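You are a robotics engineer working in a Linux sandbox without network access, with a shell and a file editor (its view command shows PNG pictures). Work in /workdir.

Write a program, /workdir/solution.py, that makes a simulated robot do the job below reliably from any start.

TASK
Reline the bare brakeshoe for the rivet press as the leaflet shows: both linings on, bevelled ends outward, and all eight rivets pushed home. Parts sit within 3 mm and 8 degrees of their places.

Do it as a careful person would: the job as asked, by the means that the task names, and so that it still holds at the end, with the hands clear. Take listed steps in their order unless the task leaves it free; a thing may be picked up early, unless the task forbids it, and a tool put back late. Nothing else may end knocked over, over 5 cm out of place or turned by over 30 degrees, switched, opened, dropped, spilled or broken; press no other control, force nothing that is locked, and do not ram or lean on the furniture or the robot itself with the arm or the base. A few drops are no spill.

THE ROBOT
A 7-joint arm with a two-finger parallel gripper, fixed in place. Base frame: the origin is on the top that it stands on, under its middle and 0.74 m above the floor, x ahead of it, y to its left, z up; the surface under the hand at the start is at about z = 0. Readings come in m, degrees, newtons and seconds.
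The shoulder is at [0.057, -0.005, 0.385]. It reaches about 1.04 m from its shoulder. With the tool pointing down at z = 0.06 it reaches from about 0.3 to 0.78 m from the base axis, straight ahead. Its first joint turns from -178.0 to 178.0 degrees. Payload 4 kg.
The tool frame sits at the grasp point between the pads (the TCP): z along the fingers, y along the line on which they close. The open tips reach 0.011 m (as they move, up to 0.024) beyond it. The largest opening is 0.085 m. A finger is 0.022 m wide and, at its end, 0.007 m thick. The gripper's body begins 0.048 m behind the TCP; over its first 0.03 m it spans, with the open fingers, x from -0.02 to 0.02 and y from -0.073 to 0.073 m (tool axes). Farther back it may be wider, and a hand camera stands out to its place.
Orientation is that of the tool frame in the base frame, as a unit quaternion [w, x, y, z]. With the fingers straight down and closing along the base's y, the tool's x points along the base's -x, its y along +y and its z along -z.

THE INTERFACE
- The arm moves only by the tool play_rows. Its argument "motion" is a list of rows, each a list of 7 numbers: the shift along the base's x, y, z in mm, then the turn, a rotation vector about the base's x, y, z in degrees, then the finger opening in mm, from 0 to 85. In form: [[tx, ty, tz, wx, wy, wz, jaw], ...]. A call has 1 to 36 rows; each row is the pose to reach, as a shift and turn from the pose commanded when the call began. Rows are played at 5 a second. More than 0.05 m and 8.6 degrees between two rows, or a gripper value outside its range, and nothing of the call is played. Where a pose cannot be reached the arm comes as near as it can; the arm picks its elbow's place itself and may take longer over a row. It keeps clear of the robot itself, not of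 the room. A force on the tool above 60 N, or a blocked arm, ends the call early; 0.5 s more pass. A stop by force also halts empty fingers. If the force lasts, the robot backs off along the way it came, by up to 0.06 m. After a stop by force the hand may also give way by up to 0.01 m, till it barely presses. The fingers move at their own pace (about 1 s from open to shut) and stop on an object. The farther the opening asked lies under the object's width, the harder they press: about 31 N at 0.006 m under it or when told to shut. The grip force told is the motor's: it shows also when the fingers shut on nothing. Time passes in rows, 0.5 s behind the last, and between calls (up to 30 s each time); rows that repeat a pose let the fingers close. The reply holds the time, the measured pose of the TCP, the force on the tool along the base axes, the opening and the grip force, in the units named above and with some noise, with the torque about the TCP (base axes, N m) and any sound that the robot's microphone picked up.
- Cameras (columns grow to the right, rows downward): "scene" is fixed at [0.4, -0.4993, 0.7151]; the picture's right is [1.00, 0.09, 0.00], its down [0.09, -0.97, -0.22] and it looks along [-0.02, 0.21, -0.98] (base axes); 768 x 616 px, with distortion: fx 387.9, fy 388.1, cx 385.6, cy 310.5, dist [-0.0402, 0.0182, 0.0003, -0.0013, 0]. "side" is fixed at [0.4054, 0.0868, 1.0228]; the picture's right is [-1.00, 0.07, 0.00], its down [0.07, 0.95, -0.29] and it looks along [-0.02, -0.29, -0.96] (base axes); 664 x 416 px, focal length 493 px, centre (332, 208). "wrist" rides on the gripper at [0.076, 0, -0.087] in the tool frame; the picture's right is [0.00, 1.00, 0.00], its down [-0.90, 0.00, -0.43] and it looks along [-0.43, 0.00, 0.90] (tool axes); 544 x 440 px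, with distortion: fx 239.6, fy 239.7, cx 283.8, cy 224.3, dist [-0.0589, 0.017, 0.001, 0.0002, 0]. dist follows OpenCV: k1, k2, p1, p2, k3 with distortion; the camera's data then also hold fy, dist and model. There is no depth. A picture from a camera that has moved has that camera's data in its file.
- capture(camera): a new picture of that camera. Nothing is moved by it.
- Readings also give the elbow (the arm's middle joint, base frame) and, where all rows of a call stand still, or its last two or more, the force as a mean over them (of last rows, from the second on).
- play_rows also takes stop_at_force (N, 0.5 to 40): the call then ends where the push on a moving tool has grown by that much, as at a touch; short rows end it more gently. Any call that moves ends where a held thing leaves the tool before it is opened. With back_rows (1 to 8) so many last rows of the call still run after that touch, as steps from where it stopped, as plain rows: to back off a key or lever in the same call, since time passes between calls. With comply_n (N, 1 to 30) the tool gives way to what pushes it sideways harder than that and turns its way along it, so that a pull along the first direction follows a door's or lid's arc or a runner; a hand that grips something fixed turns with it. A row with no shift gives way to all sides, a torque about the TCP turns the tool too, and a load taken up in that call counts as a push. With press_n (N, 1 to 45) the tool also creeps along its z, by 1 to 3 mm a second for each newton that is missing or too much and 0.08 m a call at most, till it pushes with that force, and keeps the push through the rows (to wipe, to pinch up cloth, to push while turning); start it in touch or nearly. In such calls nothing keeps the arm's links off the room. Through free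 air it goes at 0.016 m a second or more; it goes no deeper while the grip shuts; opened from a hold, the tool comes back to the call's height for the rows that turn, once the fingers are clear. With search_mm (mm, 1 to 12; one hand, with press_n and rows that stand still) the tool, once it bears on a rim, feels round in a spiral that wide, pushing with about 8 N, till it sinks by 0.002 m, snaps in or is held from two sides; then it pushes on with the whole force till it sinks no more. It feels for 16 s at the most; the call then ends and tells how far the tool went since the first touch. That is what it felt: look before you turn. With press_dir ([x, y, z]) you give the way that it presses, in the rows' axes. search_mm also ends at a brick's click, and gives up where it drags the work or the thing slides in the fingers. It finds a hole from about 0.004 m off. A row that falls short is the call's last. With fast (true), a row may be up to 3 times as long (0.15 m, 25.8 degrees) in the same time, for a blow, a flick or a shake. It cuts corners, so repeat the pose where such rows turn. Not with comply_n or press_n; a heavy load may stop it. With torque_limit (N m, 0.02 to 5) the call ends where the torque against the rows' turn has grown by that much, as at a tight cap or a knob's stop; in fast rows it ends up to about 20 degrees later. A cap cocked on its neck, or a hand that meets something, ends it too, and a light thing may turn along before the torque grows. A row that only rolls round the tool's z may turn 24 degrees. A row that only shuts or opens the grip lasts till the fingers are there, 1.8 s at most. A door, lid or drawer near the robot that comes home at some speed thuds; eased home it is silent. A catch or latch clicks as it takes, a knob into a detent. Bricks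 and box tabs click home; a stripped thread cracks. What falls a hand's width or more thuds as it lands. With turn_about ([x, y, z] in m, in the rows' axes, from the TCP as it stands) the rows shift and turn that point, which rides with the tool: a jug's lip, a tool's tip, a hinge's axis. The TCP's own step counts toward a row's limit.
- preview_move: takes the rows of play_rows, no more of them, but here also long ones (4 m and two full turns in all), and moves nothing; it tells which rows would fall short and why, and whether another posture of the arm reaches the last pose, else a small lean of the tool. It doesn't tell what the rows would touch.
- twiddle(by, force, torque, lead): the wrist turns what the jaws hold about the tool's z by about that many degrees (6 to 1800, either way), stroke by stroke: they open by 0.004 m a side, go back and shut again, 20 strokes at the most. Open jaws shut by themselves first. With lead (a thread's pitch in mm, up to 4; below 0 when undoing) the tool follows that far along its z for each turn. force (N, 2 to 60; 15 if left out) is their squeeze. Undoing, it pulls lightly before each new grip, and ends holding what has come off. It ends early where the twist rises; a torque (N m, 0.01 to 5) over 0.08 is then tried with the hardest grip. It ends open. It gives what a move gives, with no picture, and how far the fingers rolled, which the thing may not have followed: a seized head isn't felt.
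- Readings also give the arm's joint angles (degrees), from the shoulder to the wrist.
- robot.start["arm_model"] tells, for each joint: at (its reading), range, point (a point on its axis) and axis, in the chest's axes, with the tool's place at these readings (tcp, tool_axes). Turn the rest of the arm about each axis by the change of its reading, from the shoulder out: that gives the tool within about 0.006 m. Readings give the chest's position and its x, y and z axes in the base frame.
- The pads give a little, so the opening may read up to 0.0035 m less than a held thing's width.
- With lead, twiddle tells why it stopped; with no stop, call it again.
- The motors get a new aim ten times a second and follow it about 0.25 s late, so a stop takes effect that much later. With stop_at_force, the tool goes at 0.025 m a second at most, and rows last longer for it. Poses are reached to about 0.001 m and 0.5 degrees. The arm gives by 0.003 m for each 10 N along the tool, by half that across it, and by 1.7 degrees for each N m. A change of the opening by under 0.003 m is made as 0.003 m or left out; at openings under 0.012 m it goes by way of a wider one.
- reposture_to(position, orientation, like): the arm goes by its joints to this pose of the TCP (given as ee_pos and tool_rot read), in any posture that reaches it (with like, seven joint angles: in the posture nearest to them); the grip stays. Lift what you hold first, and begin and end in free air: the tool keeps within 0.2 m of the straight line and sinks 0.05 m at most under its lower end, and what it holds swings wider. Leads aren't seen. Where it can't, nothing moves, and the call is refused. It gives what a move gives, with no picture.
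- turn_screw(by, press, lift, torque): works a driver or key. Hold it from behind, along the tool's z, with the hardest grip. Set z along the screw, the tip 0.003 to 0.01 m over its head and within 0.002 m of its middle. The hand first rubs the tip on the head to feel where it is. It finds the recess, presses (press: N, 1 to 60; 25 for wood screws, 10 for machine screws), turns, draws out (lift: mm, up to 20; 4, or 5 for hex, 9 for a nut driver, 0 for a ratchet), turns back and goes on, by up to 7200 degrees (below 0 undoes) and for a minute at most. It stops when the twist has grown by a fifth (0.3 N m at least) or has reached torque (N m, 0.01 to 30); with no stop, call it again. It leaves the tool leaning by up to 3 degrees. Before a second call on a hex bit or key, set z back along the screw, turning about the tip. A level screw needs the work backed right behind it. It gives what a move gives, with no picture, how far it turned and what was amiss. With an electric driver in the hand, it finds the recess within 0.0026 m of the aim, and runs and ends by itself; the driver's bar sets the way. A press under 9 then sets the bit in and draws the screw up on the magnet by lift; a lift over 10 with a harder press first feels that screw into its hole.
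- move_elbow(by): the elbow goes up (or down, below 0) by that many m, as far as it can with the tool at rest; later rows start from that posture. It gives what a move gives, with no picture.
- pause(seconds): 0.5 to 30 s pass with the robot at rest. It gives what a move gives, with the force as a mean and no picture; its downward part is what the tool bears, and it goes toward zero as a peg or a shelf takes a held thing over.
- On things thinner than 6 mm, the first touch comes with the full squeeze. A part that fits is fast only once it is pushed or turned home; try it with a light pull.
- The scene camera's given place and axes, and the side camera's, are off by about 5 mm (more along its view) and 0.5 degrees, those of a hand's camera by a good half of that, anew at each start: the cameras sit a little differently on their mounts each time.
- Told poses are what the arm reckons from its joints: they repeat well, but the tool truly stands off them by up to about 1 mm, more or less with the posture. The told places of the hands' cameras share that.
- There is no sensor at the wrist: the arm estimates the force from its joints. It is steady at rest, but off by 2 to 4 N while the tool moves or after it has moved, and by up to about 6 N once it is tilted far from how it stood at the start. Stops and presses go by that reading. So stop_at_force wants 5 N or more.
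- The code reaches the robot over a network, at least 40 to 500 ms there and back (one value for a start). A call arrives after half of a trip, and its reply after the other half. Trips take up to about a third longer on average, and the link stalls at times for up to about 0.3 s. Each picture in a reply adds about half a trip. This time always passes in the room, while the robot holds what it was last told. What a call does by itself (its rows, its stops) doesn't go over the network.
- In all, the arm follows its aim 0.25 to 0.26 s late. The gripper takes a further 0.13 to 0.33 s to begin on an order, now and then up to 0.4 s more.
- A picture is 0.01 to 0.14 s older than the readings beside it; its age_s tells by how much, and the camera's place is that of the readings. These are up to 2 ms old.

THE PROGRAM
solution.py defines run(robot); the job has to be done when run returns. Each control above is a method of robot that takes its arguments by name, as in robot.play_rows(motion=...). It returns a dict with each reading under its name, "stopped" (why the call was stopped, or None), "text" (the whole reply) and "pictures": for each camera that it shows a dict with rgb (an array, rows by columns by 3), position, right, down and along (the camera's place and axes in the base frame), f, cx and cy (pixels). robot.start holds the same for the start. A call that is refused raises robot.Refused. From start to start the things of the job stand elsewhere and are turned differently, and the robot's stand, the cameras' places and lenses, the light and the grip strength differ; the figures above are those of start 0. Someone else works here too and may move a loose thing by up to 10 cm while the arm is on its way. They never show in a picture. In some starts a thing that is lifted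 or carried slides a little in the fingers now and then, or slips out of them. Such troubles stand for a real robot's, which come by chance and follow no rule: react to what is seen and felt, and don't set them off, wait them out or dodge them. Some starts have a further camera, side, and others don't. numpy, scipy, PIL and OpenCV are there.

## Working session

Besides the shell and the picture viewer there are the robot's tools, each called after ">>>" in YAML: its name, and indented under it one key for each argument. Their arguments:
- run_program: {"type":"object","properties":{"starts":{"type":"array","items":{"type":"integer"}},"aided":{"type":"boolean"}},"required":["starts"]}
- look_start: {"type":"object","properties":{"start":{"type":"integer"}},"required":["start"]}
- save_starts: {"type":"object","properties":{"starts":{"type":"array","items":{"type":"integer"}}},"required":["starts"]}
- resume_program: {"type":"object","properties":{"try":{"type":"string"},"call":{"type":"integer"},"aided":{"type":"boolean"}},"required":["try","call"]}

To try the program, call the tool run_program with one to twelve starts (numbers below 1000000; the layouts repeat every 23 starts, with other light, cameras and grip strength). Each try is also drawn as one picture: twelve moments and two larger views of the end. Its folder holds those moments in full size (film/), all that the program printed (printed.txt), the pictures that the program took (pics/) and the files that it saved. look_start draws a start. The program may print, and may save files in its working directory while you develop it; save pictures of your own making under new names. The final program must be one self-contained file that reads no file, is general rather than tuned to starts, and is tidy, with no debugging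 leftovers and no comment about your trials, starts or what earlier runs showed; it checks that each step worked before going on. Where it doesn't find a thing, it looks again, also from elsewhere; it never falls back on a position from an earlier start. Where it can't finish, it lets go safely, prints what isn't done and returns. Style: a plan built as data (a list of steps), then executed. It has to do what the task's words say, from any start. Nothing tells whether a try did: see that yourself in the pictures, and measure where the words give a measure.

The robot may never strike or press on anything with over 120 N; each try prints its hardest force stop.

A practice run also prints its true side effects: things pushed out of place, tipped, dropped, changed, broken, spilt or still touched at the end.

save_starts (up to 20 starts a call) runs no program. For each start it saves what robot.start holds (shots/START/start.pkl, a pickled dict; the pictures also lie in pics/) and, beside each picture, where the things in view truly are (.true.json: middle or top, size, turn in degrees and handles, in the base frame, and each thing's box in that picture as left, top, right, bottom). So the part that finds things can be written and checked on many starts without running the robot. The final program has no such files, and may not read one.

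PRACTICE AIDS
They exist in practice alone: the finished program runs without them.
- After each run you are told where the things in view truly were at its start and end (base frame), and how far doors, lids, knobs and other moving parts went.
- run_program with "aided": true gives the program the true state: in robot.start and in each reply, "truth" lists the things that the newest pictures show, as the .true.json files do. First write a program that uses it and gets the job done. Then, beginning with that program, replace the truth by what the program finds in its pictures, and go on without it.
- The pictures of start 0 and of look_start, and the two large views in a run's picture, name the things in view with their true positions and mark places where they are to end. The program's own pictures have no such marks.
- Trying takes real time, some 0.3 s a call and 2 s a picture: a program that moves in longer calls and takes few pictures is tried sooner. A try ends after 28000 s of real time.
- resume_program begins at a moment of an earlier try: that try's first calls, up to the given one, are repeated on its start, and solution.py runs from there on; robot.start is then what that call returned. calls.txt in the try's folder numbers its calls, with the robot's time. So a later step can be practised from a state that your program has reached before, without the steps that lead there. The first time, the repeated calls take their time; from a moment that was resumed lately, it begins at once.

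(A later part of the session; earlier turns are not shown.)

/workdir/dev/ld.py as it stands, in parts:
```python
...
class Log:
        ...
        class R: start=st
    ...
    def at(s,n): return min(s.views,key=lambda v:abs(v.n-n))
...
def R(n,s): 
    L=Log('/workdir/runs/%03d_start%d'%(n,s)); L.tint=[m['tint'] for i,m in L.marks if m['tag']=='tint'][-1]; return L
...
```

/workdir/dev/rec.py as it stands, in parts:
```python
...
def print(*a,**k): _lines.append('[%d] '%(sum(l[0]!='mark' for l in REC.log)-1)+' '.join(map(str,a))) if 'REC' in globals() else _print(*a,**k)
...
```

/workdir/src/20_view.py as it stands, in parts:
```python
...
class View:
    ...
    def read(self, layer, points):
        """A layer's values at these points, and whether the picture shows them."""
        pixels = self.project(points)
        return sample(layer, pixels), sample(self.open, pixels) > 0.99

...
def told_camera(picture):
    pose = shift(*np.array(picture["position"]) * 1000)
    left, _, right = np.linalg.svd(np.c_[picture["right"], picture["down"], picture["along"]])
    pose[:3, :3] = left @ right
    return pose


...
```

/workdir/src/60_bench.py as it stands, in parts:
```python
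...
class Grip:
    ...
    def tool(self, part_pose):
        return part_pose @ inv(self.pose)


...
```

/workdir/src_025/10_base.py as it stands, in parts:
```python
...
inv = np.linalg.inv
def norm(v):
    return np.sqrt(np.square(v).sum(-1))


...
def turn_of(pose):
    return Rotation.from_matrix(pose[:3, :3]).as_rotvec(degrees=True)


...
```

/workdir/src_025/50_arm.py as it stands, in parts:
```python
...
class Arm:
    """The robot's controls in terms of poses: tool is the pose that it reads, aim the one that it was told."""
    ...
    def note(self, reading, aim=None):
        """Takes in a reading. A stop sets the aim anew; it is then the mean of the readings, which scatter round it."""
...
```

View /workdir/view/a.png

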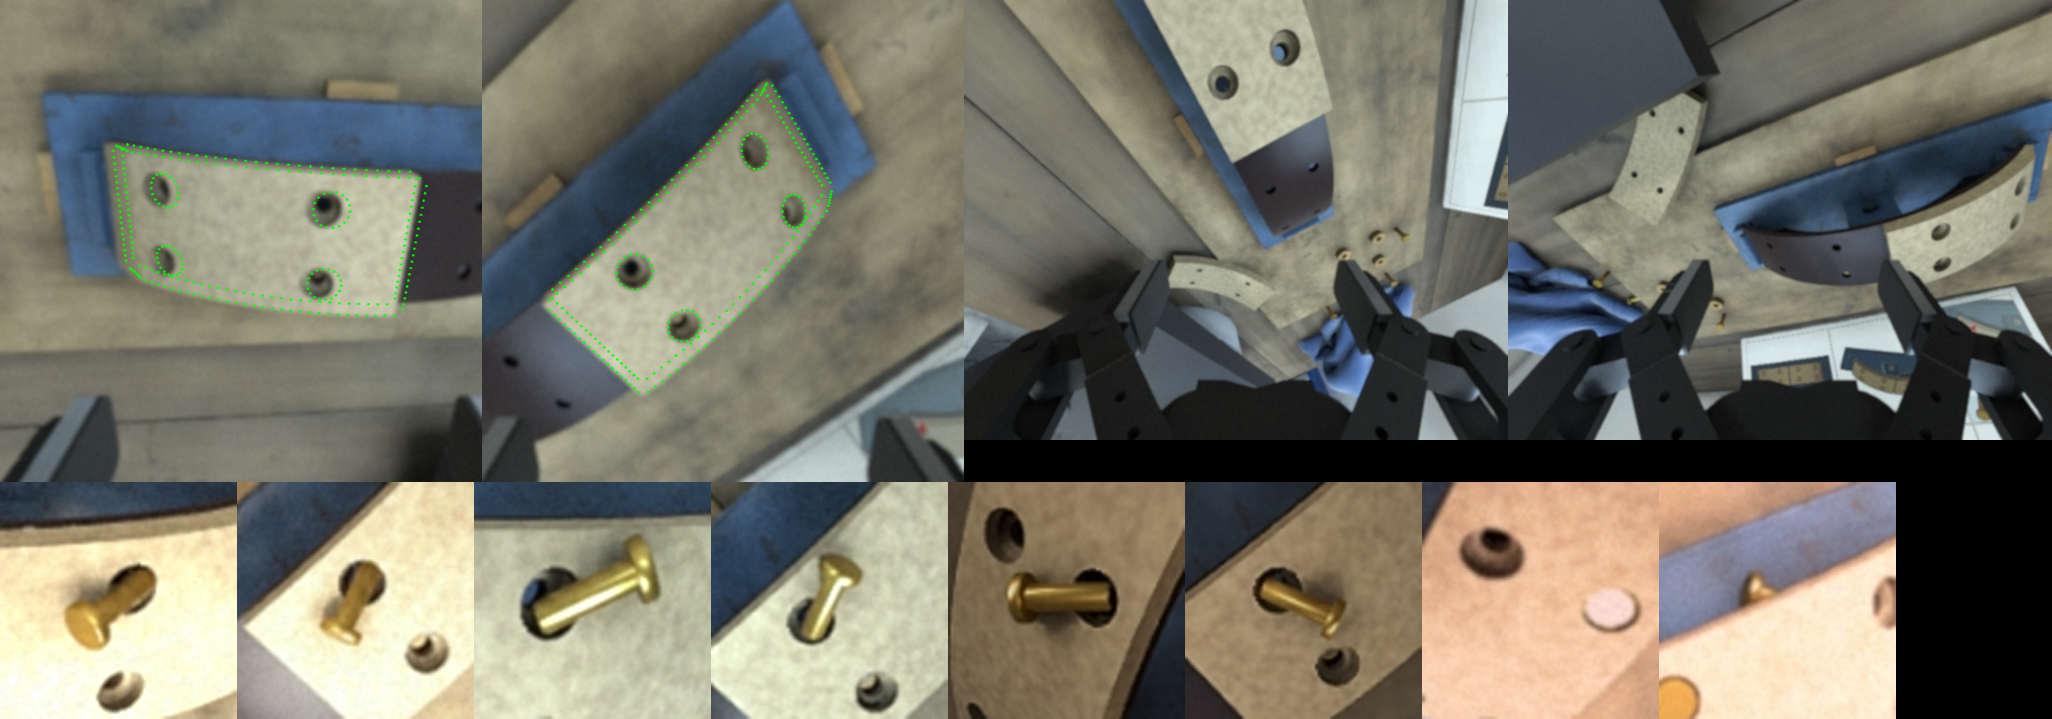

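```bash
cd /workdir && cat > dev/t43.py <<'EOF'
exec(open('/workdir/dev/ld.py').read())
A=[]
for d in sorted(glob.glob('runs/033_*')+glob.glob('runs/025_*')):
    log=pickle.load(open(d+'/log.pkl','rb')); cs=[c for c in log if c[0]!='mark']
    class Rb: start=cs[0][2]
    arm=Arm(Rb)
    for n,(nm,kw,r) in enumerate(cs):
        if nm=='capture':
            if kw['camera']!='wrist': continue
            p=r['pictures']['wrist']; e=inv(arm.tool@arm.mount)@told_camera(p); A.append((norm(at(e)),norm(turn_of(e))))
            if A[-1][0]>0.9 or A[-1][1]>.35 or (n==100 and '5021' in d): print(d,n,at(e),turn_of(e),p['age_s'],np.round(arm.joints),[k for k in r if k not in('pictures','truth','text')])
        elif 'ee_pos' in r: arm.note(r)
print(len(A),np.percentile(A,(50,90,99,100),axis=0))
L=R(33,5021); cs=[c for c in L.log if c[0]!='mark']; print(cs[99][2]['text'],cs[101][2]['tool_rot'],cs[96][2].get('t'),cs[96][2].get('joint angles'))
EOF
OMP_NUM_THREADS=1 python dev/t43.py
```

```text
runs/025_start59 8 [0.58 0.84 0.93] [ 0.01  0.16 -0.07] 0.097 [-25.  16.  -8. 118.  -6.  49. 101.] ['stopped', 'taken']
runs/025_start59 11 [1.17 0.9  0.55] [ 0.07 -0.   -0.01] 0.095 [ 21.  26.  16. 122.  -6.  36.  39.] ['stopped', 'taken']
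runs/025_start59 14 [1.42 0.12 0.5 ] [ 0.08  0.08 -0.01] 0.095 [ 24.  26.  32. 130. -32.  34.  -7.] ['stopped', 'taken']
runs/025_start59 17 [ 0.99 -0.79  0.2 ] [-0.05 -0.01  0.  ] 0.096 [ 41.  31.  52. 129. -37.  40. -61.] ['stopped', 'taken']
runs/025_start59 21 [ 1.04 -0.14  0.13] [ 0.01  0.03 -0.09] 0.107 [ 43.  22.  21. 137.   7.  20. -90.] ['stopped', 'taken']
runs/025_start59 24 [0.64 0.29 0.62] [ 0.02  0.15 -0.  ] 0.108 [-103.   34.  -44.  136.   32.   36.   69.] ['stopped', 'taken']
runs/025_start59 28 [1.29 0.87 0.55] [ 0.13  0.15 -0.02] 0.106 [-86.  36. -17. 119.  -3.  35.  91.] ['stopped', 'taken']
runs/025_start59 31 [0.92 1.03 0.82] [ 0.1   0.03 -0.04] 0.118 [-33.  29.   8. 131.  29.  22.  53.] ['stopped', 'taken']
runs/025_start59 34 [0.13 0.86 0.56] [-0.    0.06 -0.04] 0.099 [-79.  32. -28. 135.  39.  20. 118.] ['stopped', 'taken']
runs/025_start59 37 [0.01 1.19 0.36] [ 0.05  0.15 -0.02] 0.107 [-18.  56. -39.  87.  15.  48.  82.] ['stopped', 'taken']
runs/025_start59 52 [ 1.22 -0.1  -0.07] [ 0.01  0.02 -0.04] 0.114 [ 44.  55.  15.  90. -10.  36. -72.] ['stopped', 'taken']
runs/025_start59 59 [0.87 0.83 0.6 ] [ 0.01  0.11 -0.02] 0.097 [ 21.  41.  -9. 105.  14.  57.   6.] ['stopped', 'taken']
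runs/025_start59 62 [0.95 0.87 0.71] [ 0.12  0.06 -0.01] 0.09 [13. 48. -7. 98. 18. 55. 13.] ['stopped', 'taken']
runs/025_start59 69 [0.86 0.51 0.49] [ 0.11  0.15 -0.13] 0.109 [ -8.  28.  -9. 119.  -8.  38.   5.] ['stopped', 'taken']
runs/025_start59 72 [0.08 0.61 0.67] [ 0.05  0.15 -0.04] 0.098 [ -8.  26. -22. 126.  33.  29.  61.] ['stopped', 'taken']
runs/025_start59 76 [-0.13  0.88  0.78] [ 0.01  0.14 -0.07] 0.109 [ 23.  65. -15.  65.  43.  58.  64.] ['stopped', 'taken']
runs/025_start59 97 [-0.31  0.54  0.66] [0.01 0.09 0.03] 0.092 [ 25.  61. -14.  76.  47.  49.  67.] ['stopped', 'taken']
runs/025_start59 101 [0.42 0.69 0.52] [-0.01  0.06 -0.16] 0.092 [-12.  56. -39.  87.  15.  45.  77.] ['stopped', 'taken']
runs/025_start59 104 [0.53 0.71 0.48] [-0.01  0.07 -0.09] 0.118 [ -7.  68. -34.  49.  18.  74.  84.] ['stopped', 'taken']
runs/025_start59 108 [ 0.92 -0.15 -0.2 ] [ 0.12  0.   -0.15] 0.121 [ 16.  41.  -4. 107. -44.   8. -58.] ['stopped', 'taken']
runs/025_start59 112 [-0.12  0.99  0.48] [ 0.03  0.06 -0.09] 0.09 [ -2.  49. -31.  96.  44.  30.  71.] ['stopped', 'taken']
runs/025_start59 116 [0.18 1.06 1.05] [ 0.04  0.1  -0.1 ] 0.122 [ 11.  66. -14.  62.  36.  67.  47.] ['stopped', 'taken']
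runs/025_start59 123 [0.14 0.49 1.26] [ 0.08  0.11 -0.05] 0.111 [ 23.  64. -18.  79.  42.  84.  65.] ['stopped', 'taken']
runs/025_start59 125 [0.07 0.34 1.05] [ 0.05  0.14 -0.04] 0.112 [ 27.  65. -16.  80.  45.  85.  62.] ['stopped', 'taken']
runs/025_start59 135 [0.32 0.56 0.87] [ 0.02 -0.04  0.04] 0.091 [  8.  63. -27.  75.  33.  83.  86.] ['stopped', 'taken']
runs/025_start59 146 [0.42 0.43 0.73] [ 0.03  0.08 -0.01] 0.118 [ 15.  40. -16. 116.  50.  50.  50.] ['stopped', 'taken']
runs/025_start59 156 [0.17 0.69 0.66] [ 0.03  0.03 -0.  ] 0.117 [ -9.  41. -28. 110.  33.  49.  76.] ['stopped', 'taken']
runs/025_start59 176 [ 0.94 -0.1   0.32] [ 0.01  0.07 -0.12] 0.091 [ 49.  33.  49. 130. -52.  32. -21.] ['stopped', 'taken']
runs/025_start59 180 [ 1.41 -0.26  0.6 ] [ 0.   -0.07 -0.02] 0.116 [ 22.  40.  26. 106. -16.  37. -48.] ['stopped', 'taken']
runs/025_start59 207 [ 1.   -0.56  0.52] [-0.02  0.02 -0.05] 0.117 [  37.   60.   25.   80.   -7.   74. -101.] ['stopped', 'taken']
runs/025_start59 231 [0.8  0.87 0.45] [ 0.01  0.11 -0.08] 0.121 [-89.  42. -53. 137.  64.  42.  41.] ['stopped', 'taken']
runs/025_start59 235 [0.64 1.3  0.59] [0.15 0.06 0.04] 0.109 [-84.  35. -36. 137.  47.  33. 104.] ['stopped', 'taken']
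runs/025_start59 250 [1.07 0.94 0.41] [ 0.17  0.12 -0.01] 0.097 [ -7.  40. -13. 106.  28.  57.  21.] ['stopped', 'taken']
runs/025_start59 253 [0.8  0.84 1.06] [0.06 0.11 0.02] 0.089 [  2.  41. -12. 118.  29.  47.   8.] ['stopped', 'taken']
runs/025_start59 260 [1.43 0.03 0.23] [ 0.11  0.01 -0.21] 0.117 [-27.  19. -12. 138. -15.  24. -14.] ['stopped', 'taken']
runs/025_start59 275 [ 0.92 -0.41 -0.16] [-0.    0.02 -0.07] 0.093 [ -69.   44.  -49.  136.   23.   12. -104.] ['stopped', 'taken']
runs/025_start59 297 [1.4  0.59 0.23] [ 0.07  0.06 -0.05] 0.095 [-64.  44. -26. 132. -10.  27.  43.] ['stopped', 'taken']
runs/025_start59 307 [ 1.52  0.17 -0.28] [ 0.04  0.04 -0.06] 0.098 [-81.  50. -33. 140. -22.  13.  41.] ['stopped', 'taken']
runs/025_start59 318 [1.49 0.21 0.28] [ 0.06  0.11 -0.12] 0.102 [-22.  34. -11. 121.  -7.  41.   5.] ['stopped', 'taken']
runs/025_start59 328 [1.4  0.41 0.34] [ 0.15  0.02 -0.11] 0.092 [-24.  29. -14. 133. -10.  22.   8.] ['stopped', 'taken']
runs/025_start59 332 [1.45 0.04 0.8 ] [ 0.11  0.12 -0.09] 0.104 [-45.  47.   8. 119.  14.  33.  26.] ['stopped', 'taken']
runs/025_start59 339 [1.41 0.88 0.6 ] [ 0.08  0.06 -0.06] 0.107 [-57.  38. -27. 136.   6.  16.  52.] ['stopped', 'taken']
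runs/025_start59 349 [ 1.48  0.71 -0.07] [ 0.1  -0.01 -0.06] 0.089 [-78.  48. -35. 136.  -8.  15.  45.] ['stopped', 'taken']
runs/025_start59 352 [1.21 0.08 0.18] [ 0.05  0.12 -0.14] 0.117 [-21.  19.  -5. 138. -20.  25.  -8.] ['stopped', 'taken']
runs/025_start59 355 [ 0.61 -0.66  0.48] [ 0.01  0.09 -0.01] 0.096 [  77.   41.   65.  139.  -35.   20. -113.] ['stopped', 'taken']
runs/025_start59 359 [1.62 0.32 0.26] [ 0.1  -0.05 -0.1 ] 0.097 [  1.  32. -13. 112.   8.  45. -56.] ['stopped', 'taken']
runs/025_start59 362 [0.28 0.85 0.77] [-0.01  0.11  0.04] 0.114 [-23.  31. -44. 125.  50.  37.  44.] ['stopped', 'taken']
runs/025_start70 7 [ 1.15  0.07 -0.07] [ 0.01 -0.07 -0.03] 0.02 [-18.  28. -19. 102.   2.  56.  99.] ['stopped', 'taken']
runs/025_start70 10 [ 2.01 -0.3  -0.38] [-0.01 -0.05 -0.05] 0.052 [ 18.  34.   3. 106.   3.  44.  23.] ['stopped', 'taken']
runs/025_start70 13 [ 1.05 -1.64 -0.69] [-0.16  0.03 -0.03] 0.04 [ 24.  32.  19. 115. -23.  39. -28.] ['stopped', 'taken']
runs/025_start70 16 [-0.18 -1.09 -0.43] [-0.08  0.09 -0.03] 0.036 [ 39.  34.  39. 114. -30.  45. -81.] ['stopped', 'taken']
runs/025_start70 19 [ 0.89 -1.64 -0.41] [-0.18 -0.01  0.03] 0.024 [ 53.  29.  31. 125. -10.  26. -57.] ['stopped', 'taken']
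runs/025_start70 22 [-0.01 -0.94 -0.46] [-0.07 -0.01  0.04] 0.022 [ 27.  32.  42. 135. -25.  38. -64.] ['stopped', 'taken']
runs/025_start70 29 [ 1.68 -0.58 -0.27] [-0.06  0.    0.06] 0.04 [-14.  30.   2. 132.  39.  25.   3.] ['stopped', 'taken']
runs/025_start70 32 [0.92 0.61 0.19] [-0.05 -0.09 -0.02] 0.021 [-43.  30. -25. 136.  60.  26.  83.] ['stopped', 'taken']
runs/025_start70 35 [ 1.06  0.48 -0.03] [0.01 0.04 0.03] 0.032 [ -8.  65. -43.  66.  21.  59.  75.] ['stopped', 'taken']
runs/025_start70 39 [ 1.36  0.11 -0.69] [-0.01 -0.02 -0.02] 0.048 [  6.  64.   2.  52. -24.  63.  64.] ['stopped', 'taken']
runs/025_start70 42 [-0.03 -1.48 -0.59] [-0.15  0.07 -0.02] 0.03 [ 42.  55.  38.  87. -57.  32. -64.] ['stopped', 'taken']
runs/025_start70 45 [ 1.47 -1.47 -0.03] [-0.1  -0.06 -0.03] 0.046 [ 63.  59.  43.  95. -30.  19. -36.] ['stopped', 'taken']
runs/025_start70 50 [ 1.5  -1.25 -1.07] [-0.07  0.01 -0.  ] 0.036 [ 29.  70. -20.  52.  32.  64. -67.] ['stopped', 'taken']
runs/025_start70 57 [ 1.98 -0.56 -0.11] [ 0.01 -0.11  0.02] 0.027 [ 10.  56. -37.  84.  33.  76. -11.] ['stopped', 'taken']
runs/025_start70 60 [ 1.1  -0.48 -0.19] [-0.13  0.03 -0.07] 0.02 [  5.  62. -35.  77.  38.  76.  -3.] ['stopped', 'taken']
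runs/025_start70 67 [ 1.32 -0.97 -0.53] [-0.17 -0.06  0.02] 0.037 [-17.  41. -38. 103.  19.  46. -30.] ['stopped', 'taken']
runs/025_start70 70 [1.09 0.25 0.41] [-0.04 -0.01  0.06] 0.028 [-16.  44. -52. 110.  55.  52.  35.] ['stopped', 'taken']
runs/025_start70 75 [0.91 0.68 0.04] [-0.08  0.16  0.01] 0.034 [ 21.  74. -14.  44.  39.  66.  78.] ['stopped', 'taken']
runs/025_start70 79 [ 1.08  0.17 -0.25] [-0.11 -0.01 -0.05] 0.037 [ -8.  62. -36.  68.  13.  57.  82.] ['stopped', 'taken']
runs/025_start70 82 [ 1.55 -0.2  -0.29] [-0.1  -0.   -0.11] 0.036 [ -7.  66. -26.  51.   4.  62.  52.] ['stopped', 'taken']
runs/025_start70 85 [ 0.05 -1.23 -0.39] [-0.05  0.08 -0.01] 0.026 [ 30.  50.  20.  89. -34.  23. -77.] ['stopped', 'taken']
runs/025_start70 88 [ 1.25 -1.34 -0.39] [-0.07 -0.05  0.05] 0.04 [ 51.  52.  28. 103.   3.   8. -39.] ['stopped', 'taken']
runs/025_start70 92 [ 0.37 -1.   -0.56] [-0.01  0.06  0.01] 0.04 [ 17.  72.   8.  46. -34.  62. -82.] ['stopped', 'taken']
runs/025_start70 99 [ 0.23 -1.25 -0.79] [-0.1  -0.07 -0.03] 0.031 [ 12.  44.   9.  97. -25.  55. -64.] ['stopped', 'taken']
runs/025_start70 109 [ 0.23 -1.14 -0.73] [ 0.01 -0.    0.  ] 0.048 [ 33.  44.  21.  97. -11.  52. -84.] ['stopped', 'taken']
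runs/025_start70 113 [ 0.01 -0.92 -0.57] [-0.05  0.1  -0.03] 0.023 [ 11.  73.  16.  43. -34.  62. -99.] ['stopped', 'taken']
runs/025_start70 120 [-0.03 -1.07 -0.55] [-0.08 -0.03 -0.07] 0.042 [ 26.  66.  21.  55. -17.  87. -98.] ['stopped', 'taken']
runs/025_start70 130 [ 0.34 -0.96 -0.52] [ 0.01  0.   -0.01] 0.022 [  33.   72.   25.   47.   -9.   94. -102.] ['stopped', 'taken']
runs/025_start70 134 [ 0.   -0.79 -0.8 ] [0.01 0.07 0.08] 0.03 [  17.   75.   11.   41.  -36.   55. -105.] ['stopped', 'taken']
runs/025_start70 151 [-0.11 -1.36 -0.72] [-0.02  0.01 -0.06] 0.031 [ 30.  45.  21.  94. -11.  53. -92.] ['stopped', 'taken']
runs/025_start70 155 [-0.5  -0.89 -0.31] [ 0.04  0.04 -0.02] 0.031 [  26.   67.   30.   63.  -32.   58. -137.] ['stopped', 'taken']
runs/025_start70 170 [ 1.64 -0.81 -0.68] [-0.02  0.08 -0.08] 0.036 [  6.  31.  -9. 119.   2.  28. -16.] ['stopped', 'taken']
runs/025_start70 173 [ 1.38 -0.84 -0.69] [-0.02  0.   -0.03] 0.049 [-19.  37. -14. 114.   2.  23.   4.] ['stopped', 'taken']
runs/025_start70 176 [ 1.95 -0.55 -0.5 ] [ 0.02 -0.08 -0.  ] 0.045 [10. 47. -2. 89. 19. 56. -1.] ['stopped', 'taken']
runs/025_start70 179 [1.32 0.07 0.3 ] [-0.07 -0.07  0.05] 0.021 [ -1.  36. -14. 115.  41.  28.  38.] ['stopped', 'taken']
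runs/025_start70 183 [ 1.25 -0.49 -0.49] [-0.1  -0.01 -0.06] 0.045 [-47.  65. -27. 125.  49. -26.  30.] ['stopped', 'taken']
runs/025_start70 191 [ 1.58 -0.3  -0.13] [-0.03 -0.06 -0.03] 0.027 [ 14.  76. -17.  48.  38.  91.  25.] ['stopped', 'taken']
runs/025_start70 198 [ 0.67 -1.49 -0.4 ] [-0.05  0.09  0.01] 0.029 [ 20.  34.  -1. 112.   2.  31. -83.] ['stopped', 'taken']
runs/025_start70 201 [ 0.64 -0.98 -0.66] [ 0.01 -0.02  0.02] 0.042 [ 12.  46.   2.  87.   7.  48. -75.] ['stopped', 'taken']
runs/025_start70 204 [-0.47 -0.93 -0.3 ] [0.03 0.12 0.03] 0.021 [ -2.  37.  -4. 115. -16.  11. -91.] ['stopped', 'taken']
runs/025_start70 212 [0.79 0.49 0.54] [-0.04  0.07  0.02] 0.033 [ -2.  57. -29.  92.  57.  49.  50.] ['stopped', 'taken']
runs/025_start70 219 [0.94 0.26 0.32] [-0.04 -0.01 -0.  ] 0.044 [ 24.  74. -28.  51.  44. 101.  71.] ['stopped', 'taken']
runs/025_start70 229 [1.1  0.56 0.46] [ 0.03 -0.01 -0.09] 0.021 [ 16.  74. -34.  49.  37.  99.  74.] ['stopped', 'taken']
runs/025_start70 233 [ 1.67 -0.44 -0.  ] [-0.1   0.06  0.01] 0.022 [  9.  50.  -3. 140.  60.  24. -19.] ['stopped', 'taken']
runs/025_start70 240 [ 1.52 -0.42  0.08] [-0.09 -0.01 -0.09] 0.047 [  2.  32. -27. 122.  26.  37.  -3.] ['stopped', 'taken']
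runs/025_start70 243 [ 1.8  -0.55 -0.11] [-0.09 -0.07  0.05] 0.043 [ -7.  40. -24. 116.  32.  35.   4.] ['stopped', 'taken']
runs/025_start70 250 [ 1.24 -1.   -0.59] [-0.03  0.04 -0.  ] 0.043 [-14.  25. -16. 126.  -6.  27. -38.] ['stopped', 'taken']
runs/025_start70 253 [0.92 0.38 0.49] [-0.07 -0.09  0.02] 0.035 [-20.  22. -32. 136.  69.  19.  48.] ['stopped', 'taken']
runs/025_start70 257 [ 1.31 -0.09  0.36] [-0.07 -0.04  0.  ] 0.035 [-19.  46.  -7. 123.  75.  27.  26.] ['stopped', 'taken']
runs/025_start70 264 [1.25 0.23 0.48] [-0.06 -0.12  0.01] 0.029 [  3.  34. -23. 129.  71.  32.  16.] ['stopped', 'taken']
runs/025_start70 274 [ 1.79 -0.05 -0.06] [-0.08 -0.1   0.01] 0.03 [-28.  37. -38. 126.  45.  20.  25.] ['stopped', 'taken']
runs/025_start70 278 [ 1.6  -0.1  -0.09] [ 0.01 -0.04 -0.04] 0.043 [-26.  46.  -9. 126.  75.  30.  18.] ['stopped', 'taken']
runs/025_start70 285 [ 1.85 -0.41 -0.47] [-0.1  -0.04 -0.07] 0.031 [-42.  40. -35. 135.  29.  12.  10.] ['stopped', 'taken']
runs/025_start70 295 [ 1.69 -0.57 -0.76] [-0.05 -0.08 -0.05] 0.033 [-41.  41. -33. 136.  29.   8.  10.] ['stopped', 'taken']
runs/025_start70 299 [ 1.6  -0.57 -0.44] [-0.09  0.02  0.05] 0.044 [-40.  51. -18. 105.  40.  44.  17.] ['stopped', 'taken']
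runs/025_start70 306 [ 1.94 -0.31  0.08] [-0.13 -0.08 -0.1 ] 0.041 [-10.  36. -33. 120.  41.  38.   4.] ['stopped', 'taken']
runs/025_start70 316 [ 1.51 -0.06 -0.1 ] [-0.04 -0.05 -0.  ] 0.023 [-23.  34. -34. 130.  45.  15.  10.] ['stopped', 'taken']
runs/025_start70 320 [ 1.19 -0.56 -0.77] [-0.05  0.07 -0.04] 0.023 [-26.  48. -16. 120.  36.  40.  -8.] ['stopped', 'taken']
runs/025_start70 327 [ 1.7  -0.52 -0.17] [-0.13 -0.13 -0.07] 0.052 [-40.  39. -33. 133.  37.  12.  12.] ['stopped', 'taken']
runs/025_start70 329 [ 1.71 -0.22 -0.21] [-0.05 -0.04 -0.01] 0.03 [-31.  38. -29. 130.  35.  19.   8.] ['stopped', 'taken']
runs/025_start70 339 [ 1.49 -1.01 -0.56] [-0.18 -0.03 -0.04] 0.04 [-62.  51. -42. 135.  18.   6.   1.] ['stopped', 'taken']
runs/025_start70 343 [ 0.7  -1.47 -0.7 ] [-0.07  0.09 -0.09] 0.026 [ 25.  27.  35. 127. -44.  38.   1.] ['stopped', 'taken']
runs/025_start70 346 [1.29 0.31 0.26] [-0.06 -0.14  0.04] 0.031 [ 15.  19.  11. 137.  18.   8.  99.] ['stopped', 'taken']
runs/025_start70 349 [ 1.79 -0.56 -0.99] [-0.07 -0.04 -0.06] 0.028 [ 26.  36.  27. 105. -32.  51.  18.] ['stopped', 'taken']
runs/025_start70 352 [0.98 0.16 0.32] [-0.05 -0.04  0.03] 0.022 [ 25.  31.  10. 111.   1.  34.  84.] ['stopped', 'taken']
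runs/025_start71 11 [0.8  0.33 0.48] [ 0.   -0.1  -0.06] 0.124 [ 54.  31.  -2. 113.   3.  42.  41.] ['stopped', 'taken']
runs/025_start71 14 [ 1.39 -0.48 -0.01] [-0.06 -0.12 -0.05] 0.108 [ 68.  28.  21. 123. -23.  36. -29.] ['stopped', 'taken']
runs/025_start71 17 [ 0.77 -0.92 -0.1 ] [-0.07 -0.02 -0.09] 0.113 [ 84.  32.  42. 122. -32.  42. -80.] ['stopped', 'taken']
runs/025_start71 21 [ 1.2  -0.44 -0.11] [-0.08 -0.   -0.01] 0.112 [ 89.  23.  18. 134.   9.  21. -81.] ['stopped', 'taken']
runs/025_start71 28 [ 1.19  0.28 -0.08] [-0.13  0.   -0.05] 0.129 [-30.  33.  -9. 126. -14.  29.  92.] ['stopped', 'taken']
runs/025_start71 31 [0.7  0.25 0.52] [-0.07 -0.07 -0.08] 0.12 [ 29.  30.  17. 134.  20.  20.  48.] ['stopped', 'taken']
runs/025_start71 43 [ 0.91 -1.05 -0.43] [-0.1  -0.02 -0.02] 0.125 [ 78.  46.  21.  99. -42.  19. -75.] ['stopped', 'taken']
runs/025_start71 51 [ 1.19 -0.28  0.31] [-0.11 -0.04 -0.02] 0.107 [ 89.  54.  15.  93. -12.  32. -56.] ['stopped', 'taken']
runs/025_start71 61 [0.73 0.11 0.54] [-0.02 -0.1   0.01] 0.123 [65. 51. -2. 92. 12. 59. 15.] ['stopped', 'taken']
runs/025_start71 68 [ 1.09  0.13 -0.03] [-0.05 -0.07 -0.11] 0.116 [ 50.  30.  -1. 115. -11.  40.  -4.] ['stopped', 'taken']
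< truncated lines 123-1071 >
... -20.  42.  79.] ['stopped', 'taken']
runs/033_start5087 577 [ 0.95  0.36 -0.18] [ 0.16  0.14 -0.08] 0.028 [ 67.  38.  28. 117. -66.  24. -50.] ['stopped', 'taken']
runs/033_start5087 581 [-0.41  0.99 -0.03] [ 0.03 -0.04 -0.08] 0.036 [ 31.  37. -15. 126.  16.  -4.  89.] ['stopped', 'taken']
runs/033_start5087 584 [0.42 1.22 1.05] [0.02 0.19 0.03] 0.041 [ 67.  34.  17. 108. -24.  46.   4.] ['stopped', 'taken']
runs/033_start5087 591 [-0.59  0.81  0.01] [ 0.04  0.03 -0.08] 0.04 [65. 53.  6. 94. 18. 37. 68.] ['stopped', 'taken']
runs/033_start5087 627 [0.57 0.95 0.48] [-0.01  0.14  0.08] 0.023 [ 78.  31.  24. 123. -28.  30.   6.] ['stopped', 'taken']
runs/033_start5087 630 [0.87 1.23 0.52] [0.05 0.06 0.05] 0.024 [ 49.  34.  14. 118. -35.  24.  32.] ['stopped', 'taken']
runs/033_start5087 633 [0.12 1.24 0.55] [ 0.03  0.11 -0.07] 0.017 [ 78.  48.  32.  94. -10.  52.  17.] ['stopped', 'taken']
runs/033_start5087 636 [-0.15  0.93  0.35] [ 0.02  0.01 -0.03] 0.022 [ 66.  34.  14. 121.   9.  18.  60.] ['stopped', 'taken']
runs/033_start5087 640 [-0.14  1.36  0.15] [-0.01  0.01  0.04] 0.02 [-14.  73. -42. 126.  18. -16.  71.] ['stopped', 'taken']
runs/033_start5087 649 [0.06 0.55 1.07] [-0.02  0.08 -0.02] 0.041 [ 44.  74. -32.  62.  42.  90.   4.] ['stopped', 'taken']
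runs/033_start5087 656 [0.91 0.66 0.45] [0.03 0.21 0.01] 0.025 [  50.   30.  -16.  124.   20.   26. -103.] ['stopped', 'taken']
runs/033_start5087 659 [1.06 0.88 0.37] [ 0.1   0.17 -0.01] 0.027 [ 44.  42. -14. 101.  24.  43. -92.] ['stopped', 'taken']
runs/033_start5087 662 [ 1.25  0.57 -0.05] [0.11 0.08 0.01] 0.02 [  28.   34.  -16.  125.    7.    6. -110.] ['stopped', 'taken']
runs/033_start5087 670 [-0.23  1.22  0.7 ] [ 0.03 -0.    0.05] 0.048 [  89.   73.   64.   88.  134.  -68. -102.] ['stopped', 'taken']
runs/033_start5087 680 [-0.04  1.21  0.75] [0.05 0.08 0.04] 0.039 [  90.   63.   45.   74.  159.  -84. -136.] ['stopped', 'taken']
runs/033_start5087 691 [-0.1   1.31  0.64] [0.01 0.09 0.08] 0.042 [  86.   47.   36.   97.  156.  -55. -131.] ['stopped', 'taken']
runs/033_start5087 697 [ 0.06  0.73 -0.69] [-0.03  0.03 -0.05] 0.026 [ 73.  78.  17.  40.  12.  47. 114.] ['stopped', 'taken']
runs/033_start5087 709 [-0.54  0.64  0.52] [0.03 0.06 0.05] 0.026 [ 46.  48.  -5.  90. -23.  47. 107.] ['stopped', 'taken']
runs/033_start5087 712 [0.04 1.08 0.42] [-0.1   0.02  0.04] 0.038 [ 48.  53.   7.  77. -32.  52.  74.] ['stopped', 'taken']
runs/033_start5087 715 [1.27 0.63 0.13] [0.07 0.11 0.01] 0.037 [ 85.  48.  38. 105. -70.  27. -46.] ['stopped', 'taken']
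runs/033_start5087 738 [0.41 1.13 0.9 ] [-0.06  0.14  0.08] 0.032 [ 79.  31.  25. 123. -30.  30.   8.] ['stopped', 'taken']
runs/033_start5087 741 [0.28 2.15 0.4 ] [ 0.05  0.2  -0.07] 0.023 [ 49.  34.  15. 118. -37.  25.  34.] ['stopped', 'taken']
runs/033_start5087 744 [0.04 1.32 0.74] [0.08 0.12 0.01] 0.029 [ 78.  48.  32.  94. -10.  51.  17.] ['stopped', 'taken']
runs/033_start5087 747 [-0.51  1.    0.13] [ 0.05  0.14 -0.08] 0.047 [ 66.  34.  15. 121.   7.  17.  62.] ['stopped', 'taken']
runs/033_start5087 751 [-0.23  1.28  0.09] [-0.06  0.13 -0.04] 0.034 [-14.  73. -43. 126.  19. -14.  70.] ['stopped', 'taken']
runs/033_start5087 760 [0.09 0.55 1.1 ] [0.01 0.08 0.06] 0.026 [  67.   78.   45.   54.  148.  -95. -150.] ['stopped', 'taken']
runs/033_start5087 769 [1.43 0.73 0.42] [ 0.05  0.05 -0.  ] 0.045 [ 64.  28.   1. 125.   0.  24. -84.] ['stopped', 'taken']
runs/033_start5087 772 [1.13 0.77 0.6 ] [0.12 0.09 0.05] 0.036 [ 57.  40.   6. 101.   5.  40. -76.] ['stopped', 'taken']
runs/033_start5087 775 [1.44 0.35 0.14] [ 0.08  0.05 -0.02] 0.043 [ 32.  34. -10. 125. -21.   6. -84.] ['stopped', 'taken']
runs/033_start5087 783 [-0.03  1.51  0.31] [0.09 0.2  0.11] 0.039 [ 35.  62. -27.  79.  29.  68. -10.] ['stopped', 'taken']
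runs/033_start5087 790 [0.88 0.24 0.92] [0.05 0.23 0.14] 0.043 [ 59.  69.  -9.  52.   0.  92. -89.] ['stopped', 'taken']
runs/033_start5087 804 [0.97 0.52 0.68] [0.12 0.15 0.08] 0.024 [  76.   36.   -9.  108.   12.   35. -114.] ['stopped', 'taken']
runs/033_start5087 807 [0.7  0.79 0.13] [ 0.1   0.12 -0.13] 0.048 [  66.   46.   -6.   88.   14.   51. -100.] ['stopped', 'taken']
runs/033_start5087 810 [1.26 0.63 0.18] [ 0.08  0.09 -0.06] 0.027 [  72.   35.    6.  125.    9.   -2. -122.] ['stopped', 'taken']
runs/033_start5087 818 [0.55 1.83 0.64] [0.09 0.18 0.04] 0.036 [ 62.  33.   9. 108. -19.  44.  -2.] ['stopped', 'taken']
runs/033_start5087 821 [-0.84  0.79  0.15] [-0.01  0.05  0.  ] 0.045 [ 60.  30.  -6. 115.  20.  31.  60.] ['stopped', 'taken']
runs/033_start5087 846 [1.25 0.86 0.56] [0.1  0.07 0.05] 0.042 [ 67.  38.  -6. 102.   7.  37. -97.] ['stopped', 'taken']
runs/033_start5087 849 [1.52 1.04 0.57] [ 0.08  0.1  -0.02] 0.034 [ 59.  51.  -4.  76.  11.  56. -87.] ['stopped', 'taken']
runs/033_start5087 852 [ 1.    0.47 -0.1 ] [ 0.17  0.11 -0.06] 0.037 [  51.   40.   -3.  107.   -8.   16. -110.] ['stopped', 'taken']
runs/033_start5087 860 [-0.67  1.13 -0.16] [-0.04  0.11 -0.04] 0.034 [ -3.  86. -63. 113. 134.  25. -49.] ['stopped', 'taken']
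runs/033_start5087 872 [0.04 1.02 1.  ] [-0.    0.13  0.02] 0.021 [  67.   77.   44.   57.  149.  -92. -150.] ['stopped', 'taken']
runs/033_start5087 881 [1.11 1.06 0.43] [ 0.18  0.14 -0.01] 0.033 [ 64.  28.   1. 125.  -1.  24. -83.] ['stopped', 'taken']
runs/033_start5087 884 [1.06 1.27 0.34] [0.17 0.13 0.01] 0.034 [ 58.  40.   6. 102.   5.  40. -76.] ['stopped', 'taken']
runs/033_start5087 887 [ 1.08  0.25 -0.04] [ 0.1   0.1  -0.02] 0.027 [ 32.  34. -10. 125. -20.   6. -83.] ['stopped', 'taken']
runs/033_start5087 895 [0.03 1.35 0.53] [0.08 0.18 0.03] 0.046 [  78.   72.   59.   81.  133.  -78. -134.] ['stopped', 'taken']
runs/033_start5087 906 [-0.22  1.34  0.81] [0.04 0.22 0.04] 0.02 [  70.   39.   28.  110.  157.  -50. -142.] ['stopped', 'taken']
runs/033_start5087 916 [0.03 1.37 0.44] [0.06 0.12 0.08] 0.048 [  53.   29.    9.  131.  133.  -17. -114.] ['stopped', 'taken']
runs/033_start5087 921 [0.4  1.36 0.66] [-0.02  0.1   0.03] 0.028 [ 65.  60.  -0.  74.   0.  46. -18.] ['stopped', 'taken']
runs/033_start5087 937 [0.87 0.53 0.49] [ 0.1   0.19 -0.04] 0.045 [ 77.  29.  18. 124. -18.  26. -66.] ['stopped', 'taken']
runs/033_start5087 940 [1.28 1.11 0.18] [ 0.19  0.14 -0.01] 0.023 [ 68.  42.  22. 101. -12.  41. -62.] ['stopped', 'taken']
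runs/033_start5087 943 [1.24 0.31 0.05] [0.05 0.14 0.  ] 0.017 [ 39.  33.  -2. 124. -45.   9. -61.] ['stopped', 'taken']
runs/033_start5087 952 [1.08 0.06 0.16] [ 0.13 -0.   -0.01] 0.034 [  80.   81.   45.   58.  -16.   87. -132.] ['stopped', 'taken']
runs/033_start5087 961 [ 1.05  0.24 -0.28] [ 0.11  0.09 -0.05] 0.025 [ -8.  65. -43. 114.  10.  12. -95.] ['stopped', 'taken']
runs/033_start5087 969 [1.21 0.63 0.51] [0.19 0.14 0.  ] 0.03 [ 80.  33.  24. 118. -22.  36. -80.] ['stopped', 'taken']
runs/033_start5087 972 [1.09 0.72 0.25] [0.13 0.18 0.04] 0.028 [ 70.  47.  28.  93. -16.  52. -78.] ['stopped', 'taken']
runs/033_start5087 975 [0.75 0.54 0.08] [0.11 0.15 0.  ] 0.024 [ 38.  33.  -1. 125. -52.  10. -53.] ['stopped', 'taken']
runs/033_start5087 983 [0.16 1.06 0.67] [-0.01  0.19  0.05] 0.041 [ 43.  60. -11.  79.  15.  64.  -0.] ['stopped', 'taken']
runs/033_start5087 990 [0.07 1.13 0.57] [-0.03  0.14  0.06] 0.034 [  8.  38. -29. 138.  12.   8.  25.] ['stopped', 'taken']
runs/033_start5087 1000 [0.37 1.11 0.51] [-0.03  0.14  0.02] 0.03 [ -1.  42. -34. 137.   8.   9.  23.] ['stopped', 'taken']
runs/033_start5087 1012 [-0.09  1.37  0.64] [-0.03  0.18  0.04] 0.036 [ 37.  29. -15. 134.   0.  10.   4.] ['stopped', 'taken']
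runs/033_start5087 1016 [0.47 1.33 0.56] [-0.05  0.19  0.06] 0.027 [ 73.  25.  -0. 135.  -4.  18. -30.] ['stopped', 'taken']
runs/033_start5087 1019 [0.79 1.09 0.5 ] [0.05 0.11 0.06] 0.03 [ 71.  30.  16. 127. -10.  21. -47.] ['stopped', 'taken']
runs/033_start5087 1022 [-0.24  1.15  1.03] [-0.    0.14  0.09] 0.04 [ 59.  39.  -3. 108.  16.  46.   8.] ['stopped', 'taken']
runs/033_start5087 1028 [0.99 1.08 0.47] [0.08 0.15 0.01] 0.037 [ 45.  23.  -2. 129. -18.  28. -33.] ['stopped', 'taken']
runs/033_start5087 1042 [-0.63  1.1   0.27] [-0.    0.06 -0.04] 0.024 [ 35.  30. -20. 134.  18.   9.  33.] ['stopped', 'taken']
runs/033_start5087 1046 [0.24 1.5  0.49] [0.06 0.12 0.01] 0.043 [ 75.  25.   1. 135.  -6.  19. -28.] ['stopped', 'taken']
runs/033_start5087 1049 [1.22 0.78 0.6 ] [ 0.02  0.15 -0.07] 0.045 [ 72.  30.  18. 127. -12.  21. -46.] ['stopped', 'taken']
runs/033_start5087 1052 [-0.04  1.01  0.73] [-0.02  0.03  0.02] 0.032 [ 61.  39.  -0. 108.  13.  46.  10.] ['stopped', 'taken']
runs/033_start5087 1055 [-0.65  0.77  0.31] [-0.03  0.13 -0.05] 0.026 [ 72.  29.   6. 135.  41.  14.  17.] ['stopped', 'taken']
runs/033_start5087 1058 [0.89 0.83 0.79] [0.03 0.12 0.04] 0.03 [ 48.  23.   1. 129. -20.  28. -31.] ['stopped', 'taken']
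runs/033_start5087 1066 [1.34 0.56 0.52] [0.05 0.16 0.01] 0.041 [ 74.  30.  20. 124. -22.  27. -58.] ['stopped', 'taken']
runs/033_start5087 1069 [1.1  0.98 0.68] [ 0.12  0.12 -0.1 ] 0.032 [ 67.  44.  25.  98. -15.  43. -56.] ['stopped', 'taken']
runs/033_start5087 1072 [0.99 0.45 0.19] [ 0.08  0.11 -0.  ] 0.035 [ 39.  34.   3. 122. -50.  13. -53.] ['stopped', 'taken']
runs/033_start5087 1075 [ 1.1  -0.03 -0.31] [0.05 0.11 0.05] 0.024 [ 94.  41.  42. 123. -55.  12. -93.] ['stopped', 'taken']
runs/033_start5087 1079 [1.2  0.69 0.54] [ 0.03  0.1  -0.02] 0.038 [  81.   25.  -20.  133.    4.   17. -122.] ['stopped', 'taken']
runs/033_start5087 1082 [1.36 0.87 0.47] [0.08 0.07 0.09] 0.03 [  77.   34.   -6.  118.   15.   34. -114.] ['stopped', 'taken']
runs/033_start5087 1085 [1.33 0.24 0.14] [ 0.09  0.06 -0.06] 0.025 [  78.   29.    7.  137.   -8.    8. -147.] ['stopped', 'taken']
runs/033_start5087 1093 [-0.12  0.86  0.41] [-0.05  0.1   0.02] 0.019 [-20.  28. -21. 136.   5.  27.  73.] ['stopped', 'taken']
runs/033_start5087 1096 [0.45 1.21 0.68] [-0.    0.04  0.02] 0.034 [-30.  41. -25. 112.   4.  39.  83.] ['stopped', 'taken']
runs/033_start5087 1099 [-0.27  0.95  0.85] [-0.02  0.12  0.02] 0.026 [ 26.  33.   4. 122.  25.  30.  37.] ['stopped', 'taken']
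runs/033_start5087 1102 [-0.81  0.59  0.26] [0.02 0.06 0.02] 0.031 [  3.  27.  -9. 137.  50.  11.  82.] ['stopped', 'taken']
runs/033_start5087 1106 [0.91 1.26 0.59] [0.1  0.1  0.09] 0.041 [ 16.  46.   4. 132. -15.  18.   8.] ['stopped', 'taken']
runs/033_start5087 1121 [1.41 0.68 0.22] [0.06 0.08 0.05] 0.04 [ 83.  34.  22. 115. -22.  32. -66.] ['stopped', 'taken']
runs/033_start5087 1124 [1.16 0.89 0.49] [ 0.11  0.11 -0.09] 0.041 [ 74.  47.  27.  91. -17.  48. -62.] ['stopped', 'taken']
runs/033_start5087 1127 [ 0.84  0.62 -0.14] [ 0.16  0.12 -0.05] 0.045 [ 54.  36.  10. 118. -50.  15. -63.] ['stopped', 'taken']
runs/033_start5087 1135 [0.   1.45 0.03] [-0.02  0.06 -0.07] 0.038 [  4.  66. -32. 120.  44. -22.  33.] ['stopped', 'taken']
runs/033_start5087 1143 [0.09 0.44 1.23] [0.   0.12 0.03] 0.04 [ 42.  74. -22.  55.  24.  90.  -3.] ['stopped', 'taken']
runs/033_start5087 1150 [0.8  0.79 0.18] [ 0.09  0.17 -0.  ] 0.026 [ 59.  29.  -5. 125.   6.  24. -90.] ['stopped', 'taken']
runs/033_start5087 1153 [1.42 1.26 0.27] [0.14 0.08 0.02] 0.027 [ 53.  40.   0. 101.  11.  40. -81.] ['stopped', 'taken']
runs/033_start5087 1156 [1.03 0.24 0.31] [ 0.05  0.15 -0.02] 0.021 [ 31.  34. -12. 125. -12.   6. -92.] ['stopped', 'taken']
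runs/033_start5087 1164 [-0.17  1.1   0.75] [-0.04  0.15  0.03] 0.025 [  81.   68.   59.   90.  131.  -68. -120.] ['stopped', 'taken']
runs/033_start5087 1178 [0.31 1.23 0.6 ] [-0.01  0.15  0.13] 0.03 [ 65.  27.  -3. 130.  -1.  22. -27.] ['stopped', 'taken']
runs/033_start5087 1181 [0.51 1.37 0.51] [0.06 0.15 0.11] 0.048 [ 34.  31. -11. 127.   1.  14.  -5.] ['stopped', 'taken']
runs/033_start5087 1184 [0.13 0.86 1.01] [-0.11  0.03  0.04] 0.042 [ 53.  42.  -8. 100.  19.  51.   9.] ['stopped', 'taken']
runs/033_start5087 1187 [-0.28  0.83  0.3 ] [ 0.04  0.1  -0.02] 0.032 [ 57.  31.  -5. 129.  46.  19.  19.] ['stopped', 'taken']
runs/033_start5087 1190 [0.86 1.02 0.85] [0.01 0.24 0.09] 0.04 [ 43.  23.  -5. 129. -15.  27. -36.] ['stopped', 'taken']
runs/033_start5087 1199 [0.96 1.05 0.56] [0.12 0.19 0.01] 0.021 [ 86.  33.  38. 124. -40.  32. -40.] ['stopped', 'taken']
runs/033_start5087 1202 [0.94 1.06 0.69] [0.08 0.12 0.05] 0.046 [ 76.  47.  41.  99. -31.  47. -42.] ['stopped', 'taken']
runs/033_start5087 1206 [ 1.11  0.27 -0.07] [0.14 0.08 0.01] 0.028 [ 37.  34.   1. 121. -46.  13. -57.] ['stopped', 'taken']
runs/033_start5087 1209 [ 0.88  0.68 -0.37] [ 0.19  0.04 -0.06] 0.03 [ 94.  41.  42. 123. -53.  11. -96.] ['stopped', 'taken']
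runs/033_start5087 1213 [1.02 0.85 0.14] [0.04 0.12 0.01] 0.04 [  81.   25.  -19.  133.    2.   17. -120.] ['stopped', 'taken']
runs/033_start5087 1216 [1.41 1.14 0.49] [ 0.15  0.07 -0.07] 0.032 [  77.   34.   -6.  118.   16.   34. -115.] ['stopped', 'taken']
runs/033_start5087 1219 [1.08 0.3  0.19] [ 0.13  0.05 -0.01] 0.05 [  79.   29.    7.  137.   -7.    8. -148.] ['stopped', 'taken']
runs/033_start5087 1227 [-0.28  0.98  0.73] [-0.04  0.21  0.08] 0.037 [-19.  28. -20. 136.   3.  27.  75.] ['stopped', 'taken']
runs/033_start5087 1230 [-0.41  0.87  0.64] [-0.16  0.19 -0.  ] 0.028 [-28.  40. -22. 112.   0.  39.  87.] ['stopped', 'taken']
runs/033_start5087 1233 [-0.08  1.16  0.75] [-0.03  0.11 -0.08] 0.03 [ 28.  33.   8. 123.  21.  29.  41.] ['stopped', 'taken']
runs/033_start5087 1242 [-0.7   0.75  0.4 ] [ 0.01  0.03 -0.02] 0.046 [-35.  40. -35. 137.  23.  34. 119.] ['stopped', 'taken']
runs/033_start5087 1251 [-0.73  0.71  0.48] [-0.01  0.11  0.05] 0.038 [ 36.  63. -36.  66.  13.  58.  78.] ['stopped', 'taken']
runs/033_start5087 1254 [-0.39  1.12  0.14] [-0.    0.08  0.  ] 0.03 [ 39.  67. -26.  50.   4.  61.  47.] ['stopped', 'taken']
runs/033_start5087 1257 [ 0.87  0.86 -0.06] [ 0.13  0.16 -0.06] 0.033 [ 73.  52.  19.  84. -30.  27. -85.] ['stopped', 'taken']
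runs/033_start5087 1260 [0.41 1.44 0.34] [ 0.01  0.17 -0.01] 0.05 [ 95.  53.  28. 100.   6.  10. -47.] ['stopped', 'taken']
runs/033_start5087 1263 [1.16 1.19 0.52] [0.1  0.14 0.09] 0.041 [110.  49.  23.  82. -20.  46. -85.] ['stopped', 'taken']
runs/033_start5087 1266 [1.07 1.34 0.7 ] [0.06 0.13 0.05] 0.043 [ 96.  58.  24.  64. -17.  61. -74.] ['stopped', 'taken']
runs/033_start5087 1269 [0.93 1.35 0.14] [0.15 0.24 0.02] 0.039 [ 90.  42.   2. 116. -28.  -8. -62.] ['stopped', 'taken']
1679 [[1.26 0.12]
 [1.98 0.2 ]
 [2.41 0.27]
 [2.77 0.32]]
t: 146.1
ee_pos: [0.2491, 0.3426, 0.188]
tool_rot: [0.063, 0.997, 0.018, -0.044]
force: [0.6, -1.6, 0.0]
mean force: [0.21, -1.72, -0.04]
moment: [0.42, 0.1, -0.03]
finger_gap: 0.0852
gripper_force: 0.0
joint angles: [25.2, 49.4, -58.1, 104.4, -137.1, -62.6, 80.6]
elbow: [0.349, 0.1269, 0.6631]
joints allow a turn about the tool's z of: [290.0, -120.0]
chest position: [0.0002, -0.0001, 0.3847]
chest axes: [[1.0, 0.0, 0.0], [0.0, 1.0, 0.0], [0.0, 0.0, 1.0]] [0.063, 0.997, 0.018, -0.043] 139.4 [101.9, 42.0, 6.9, 129.5, -111.2, -30.1, -29.7]
```

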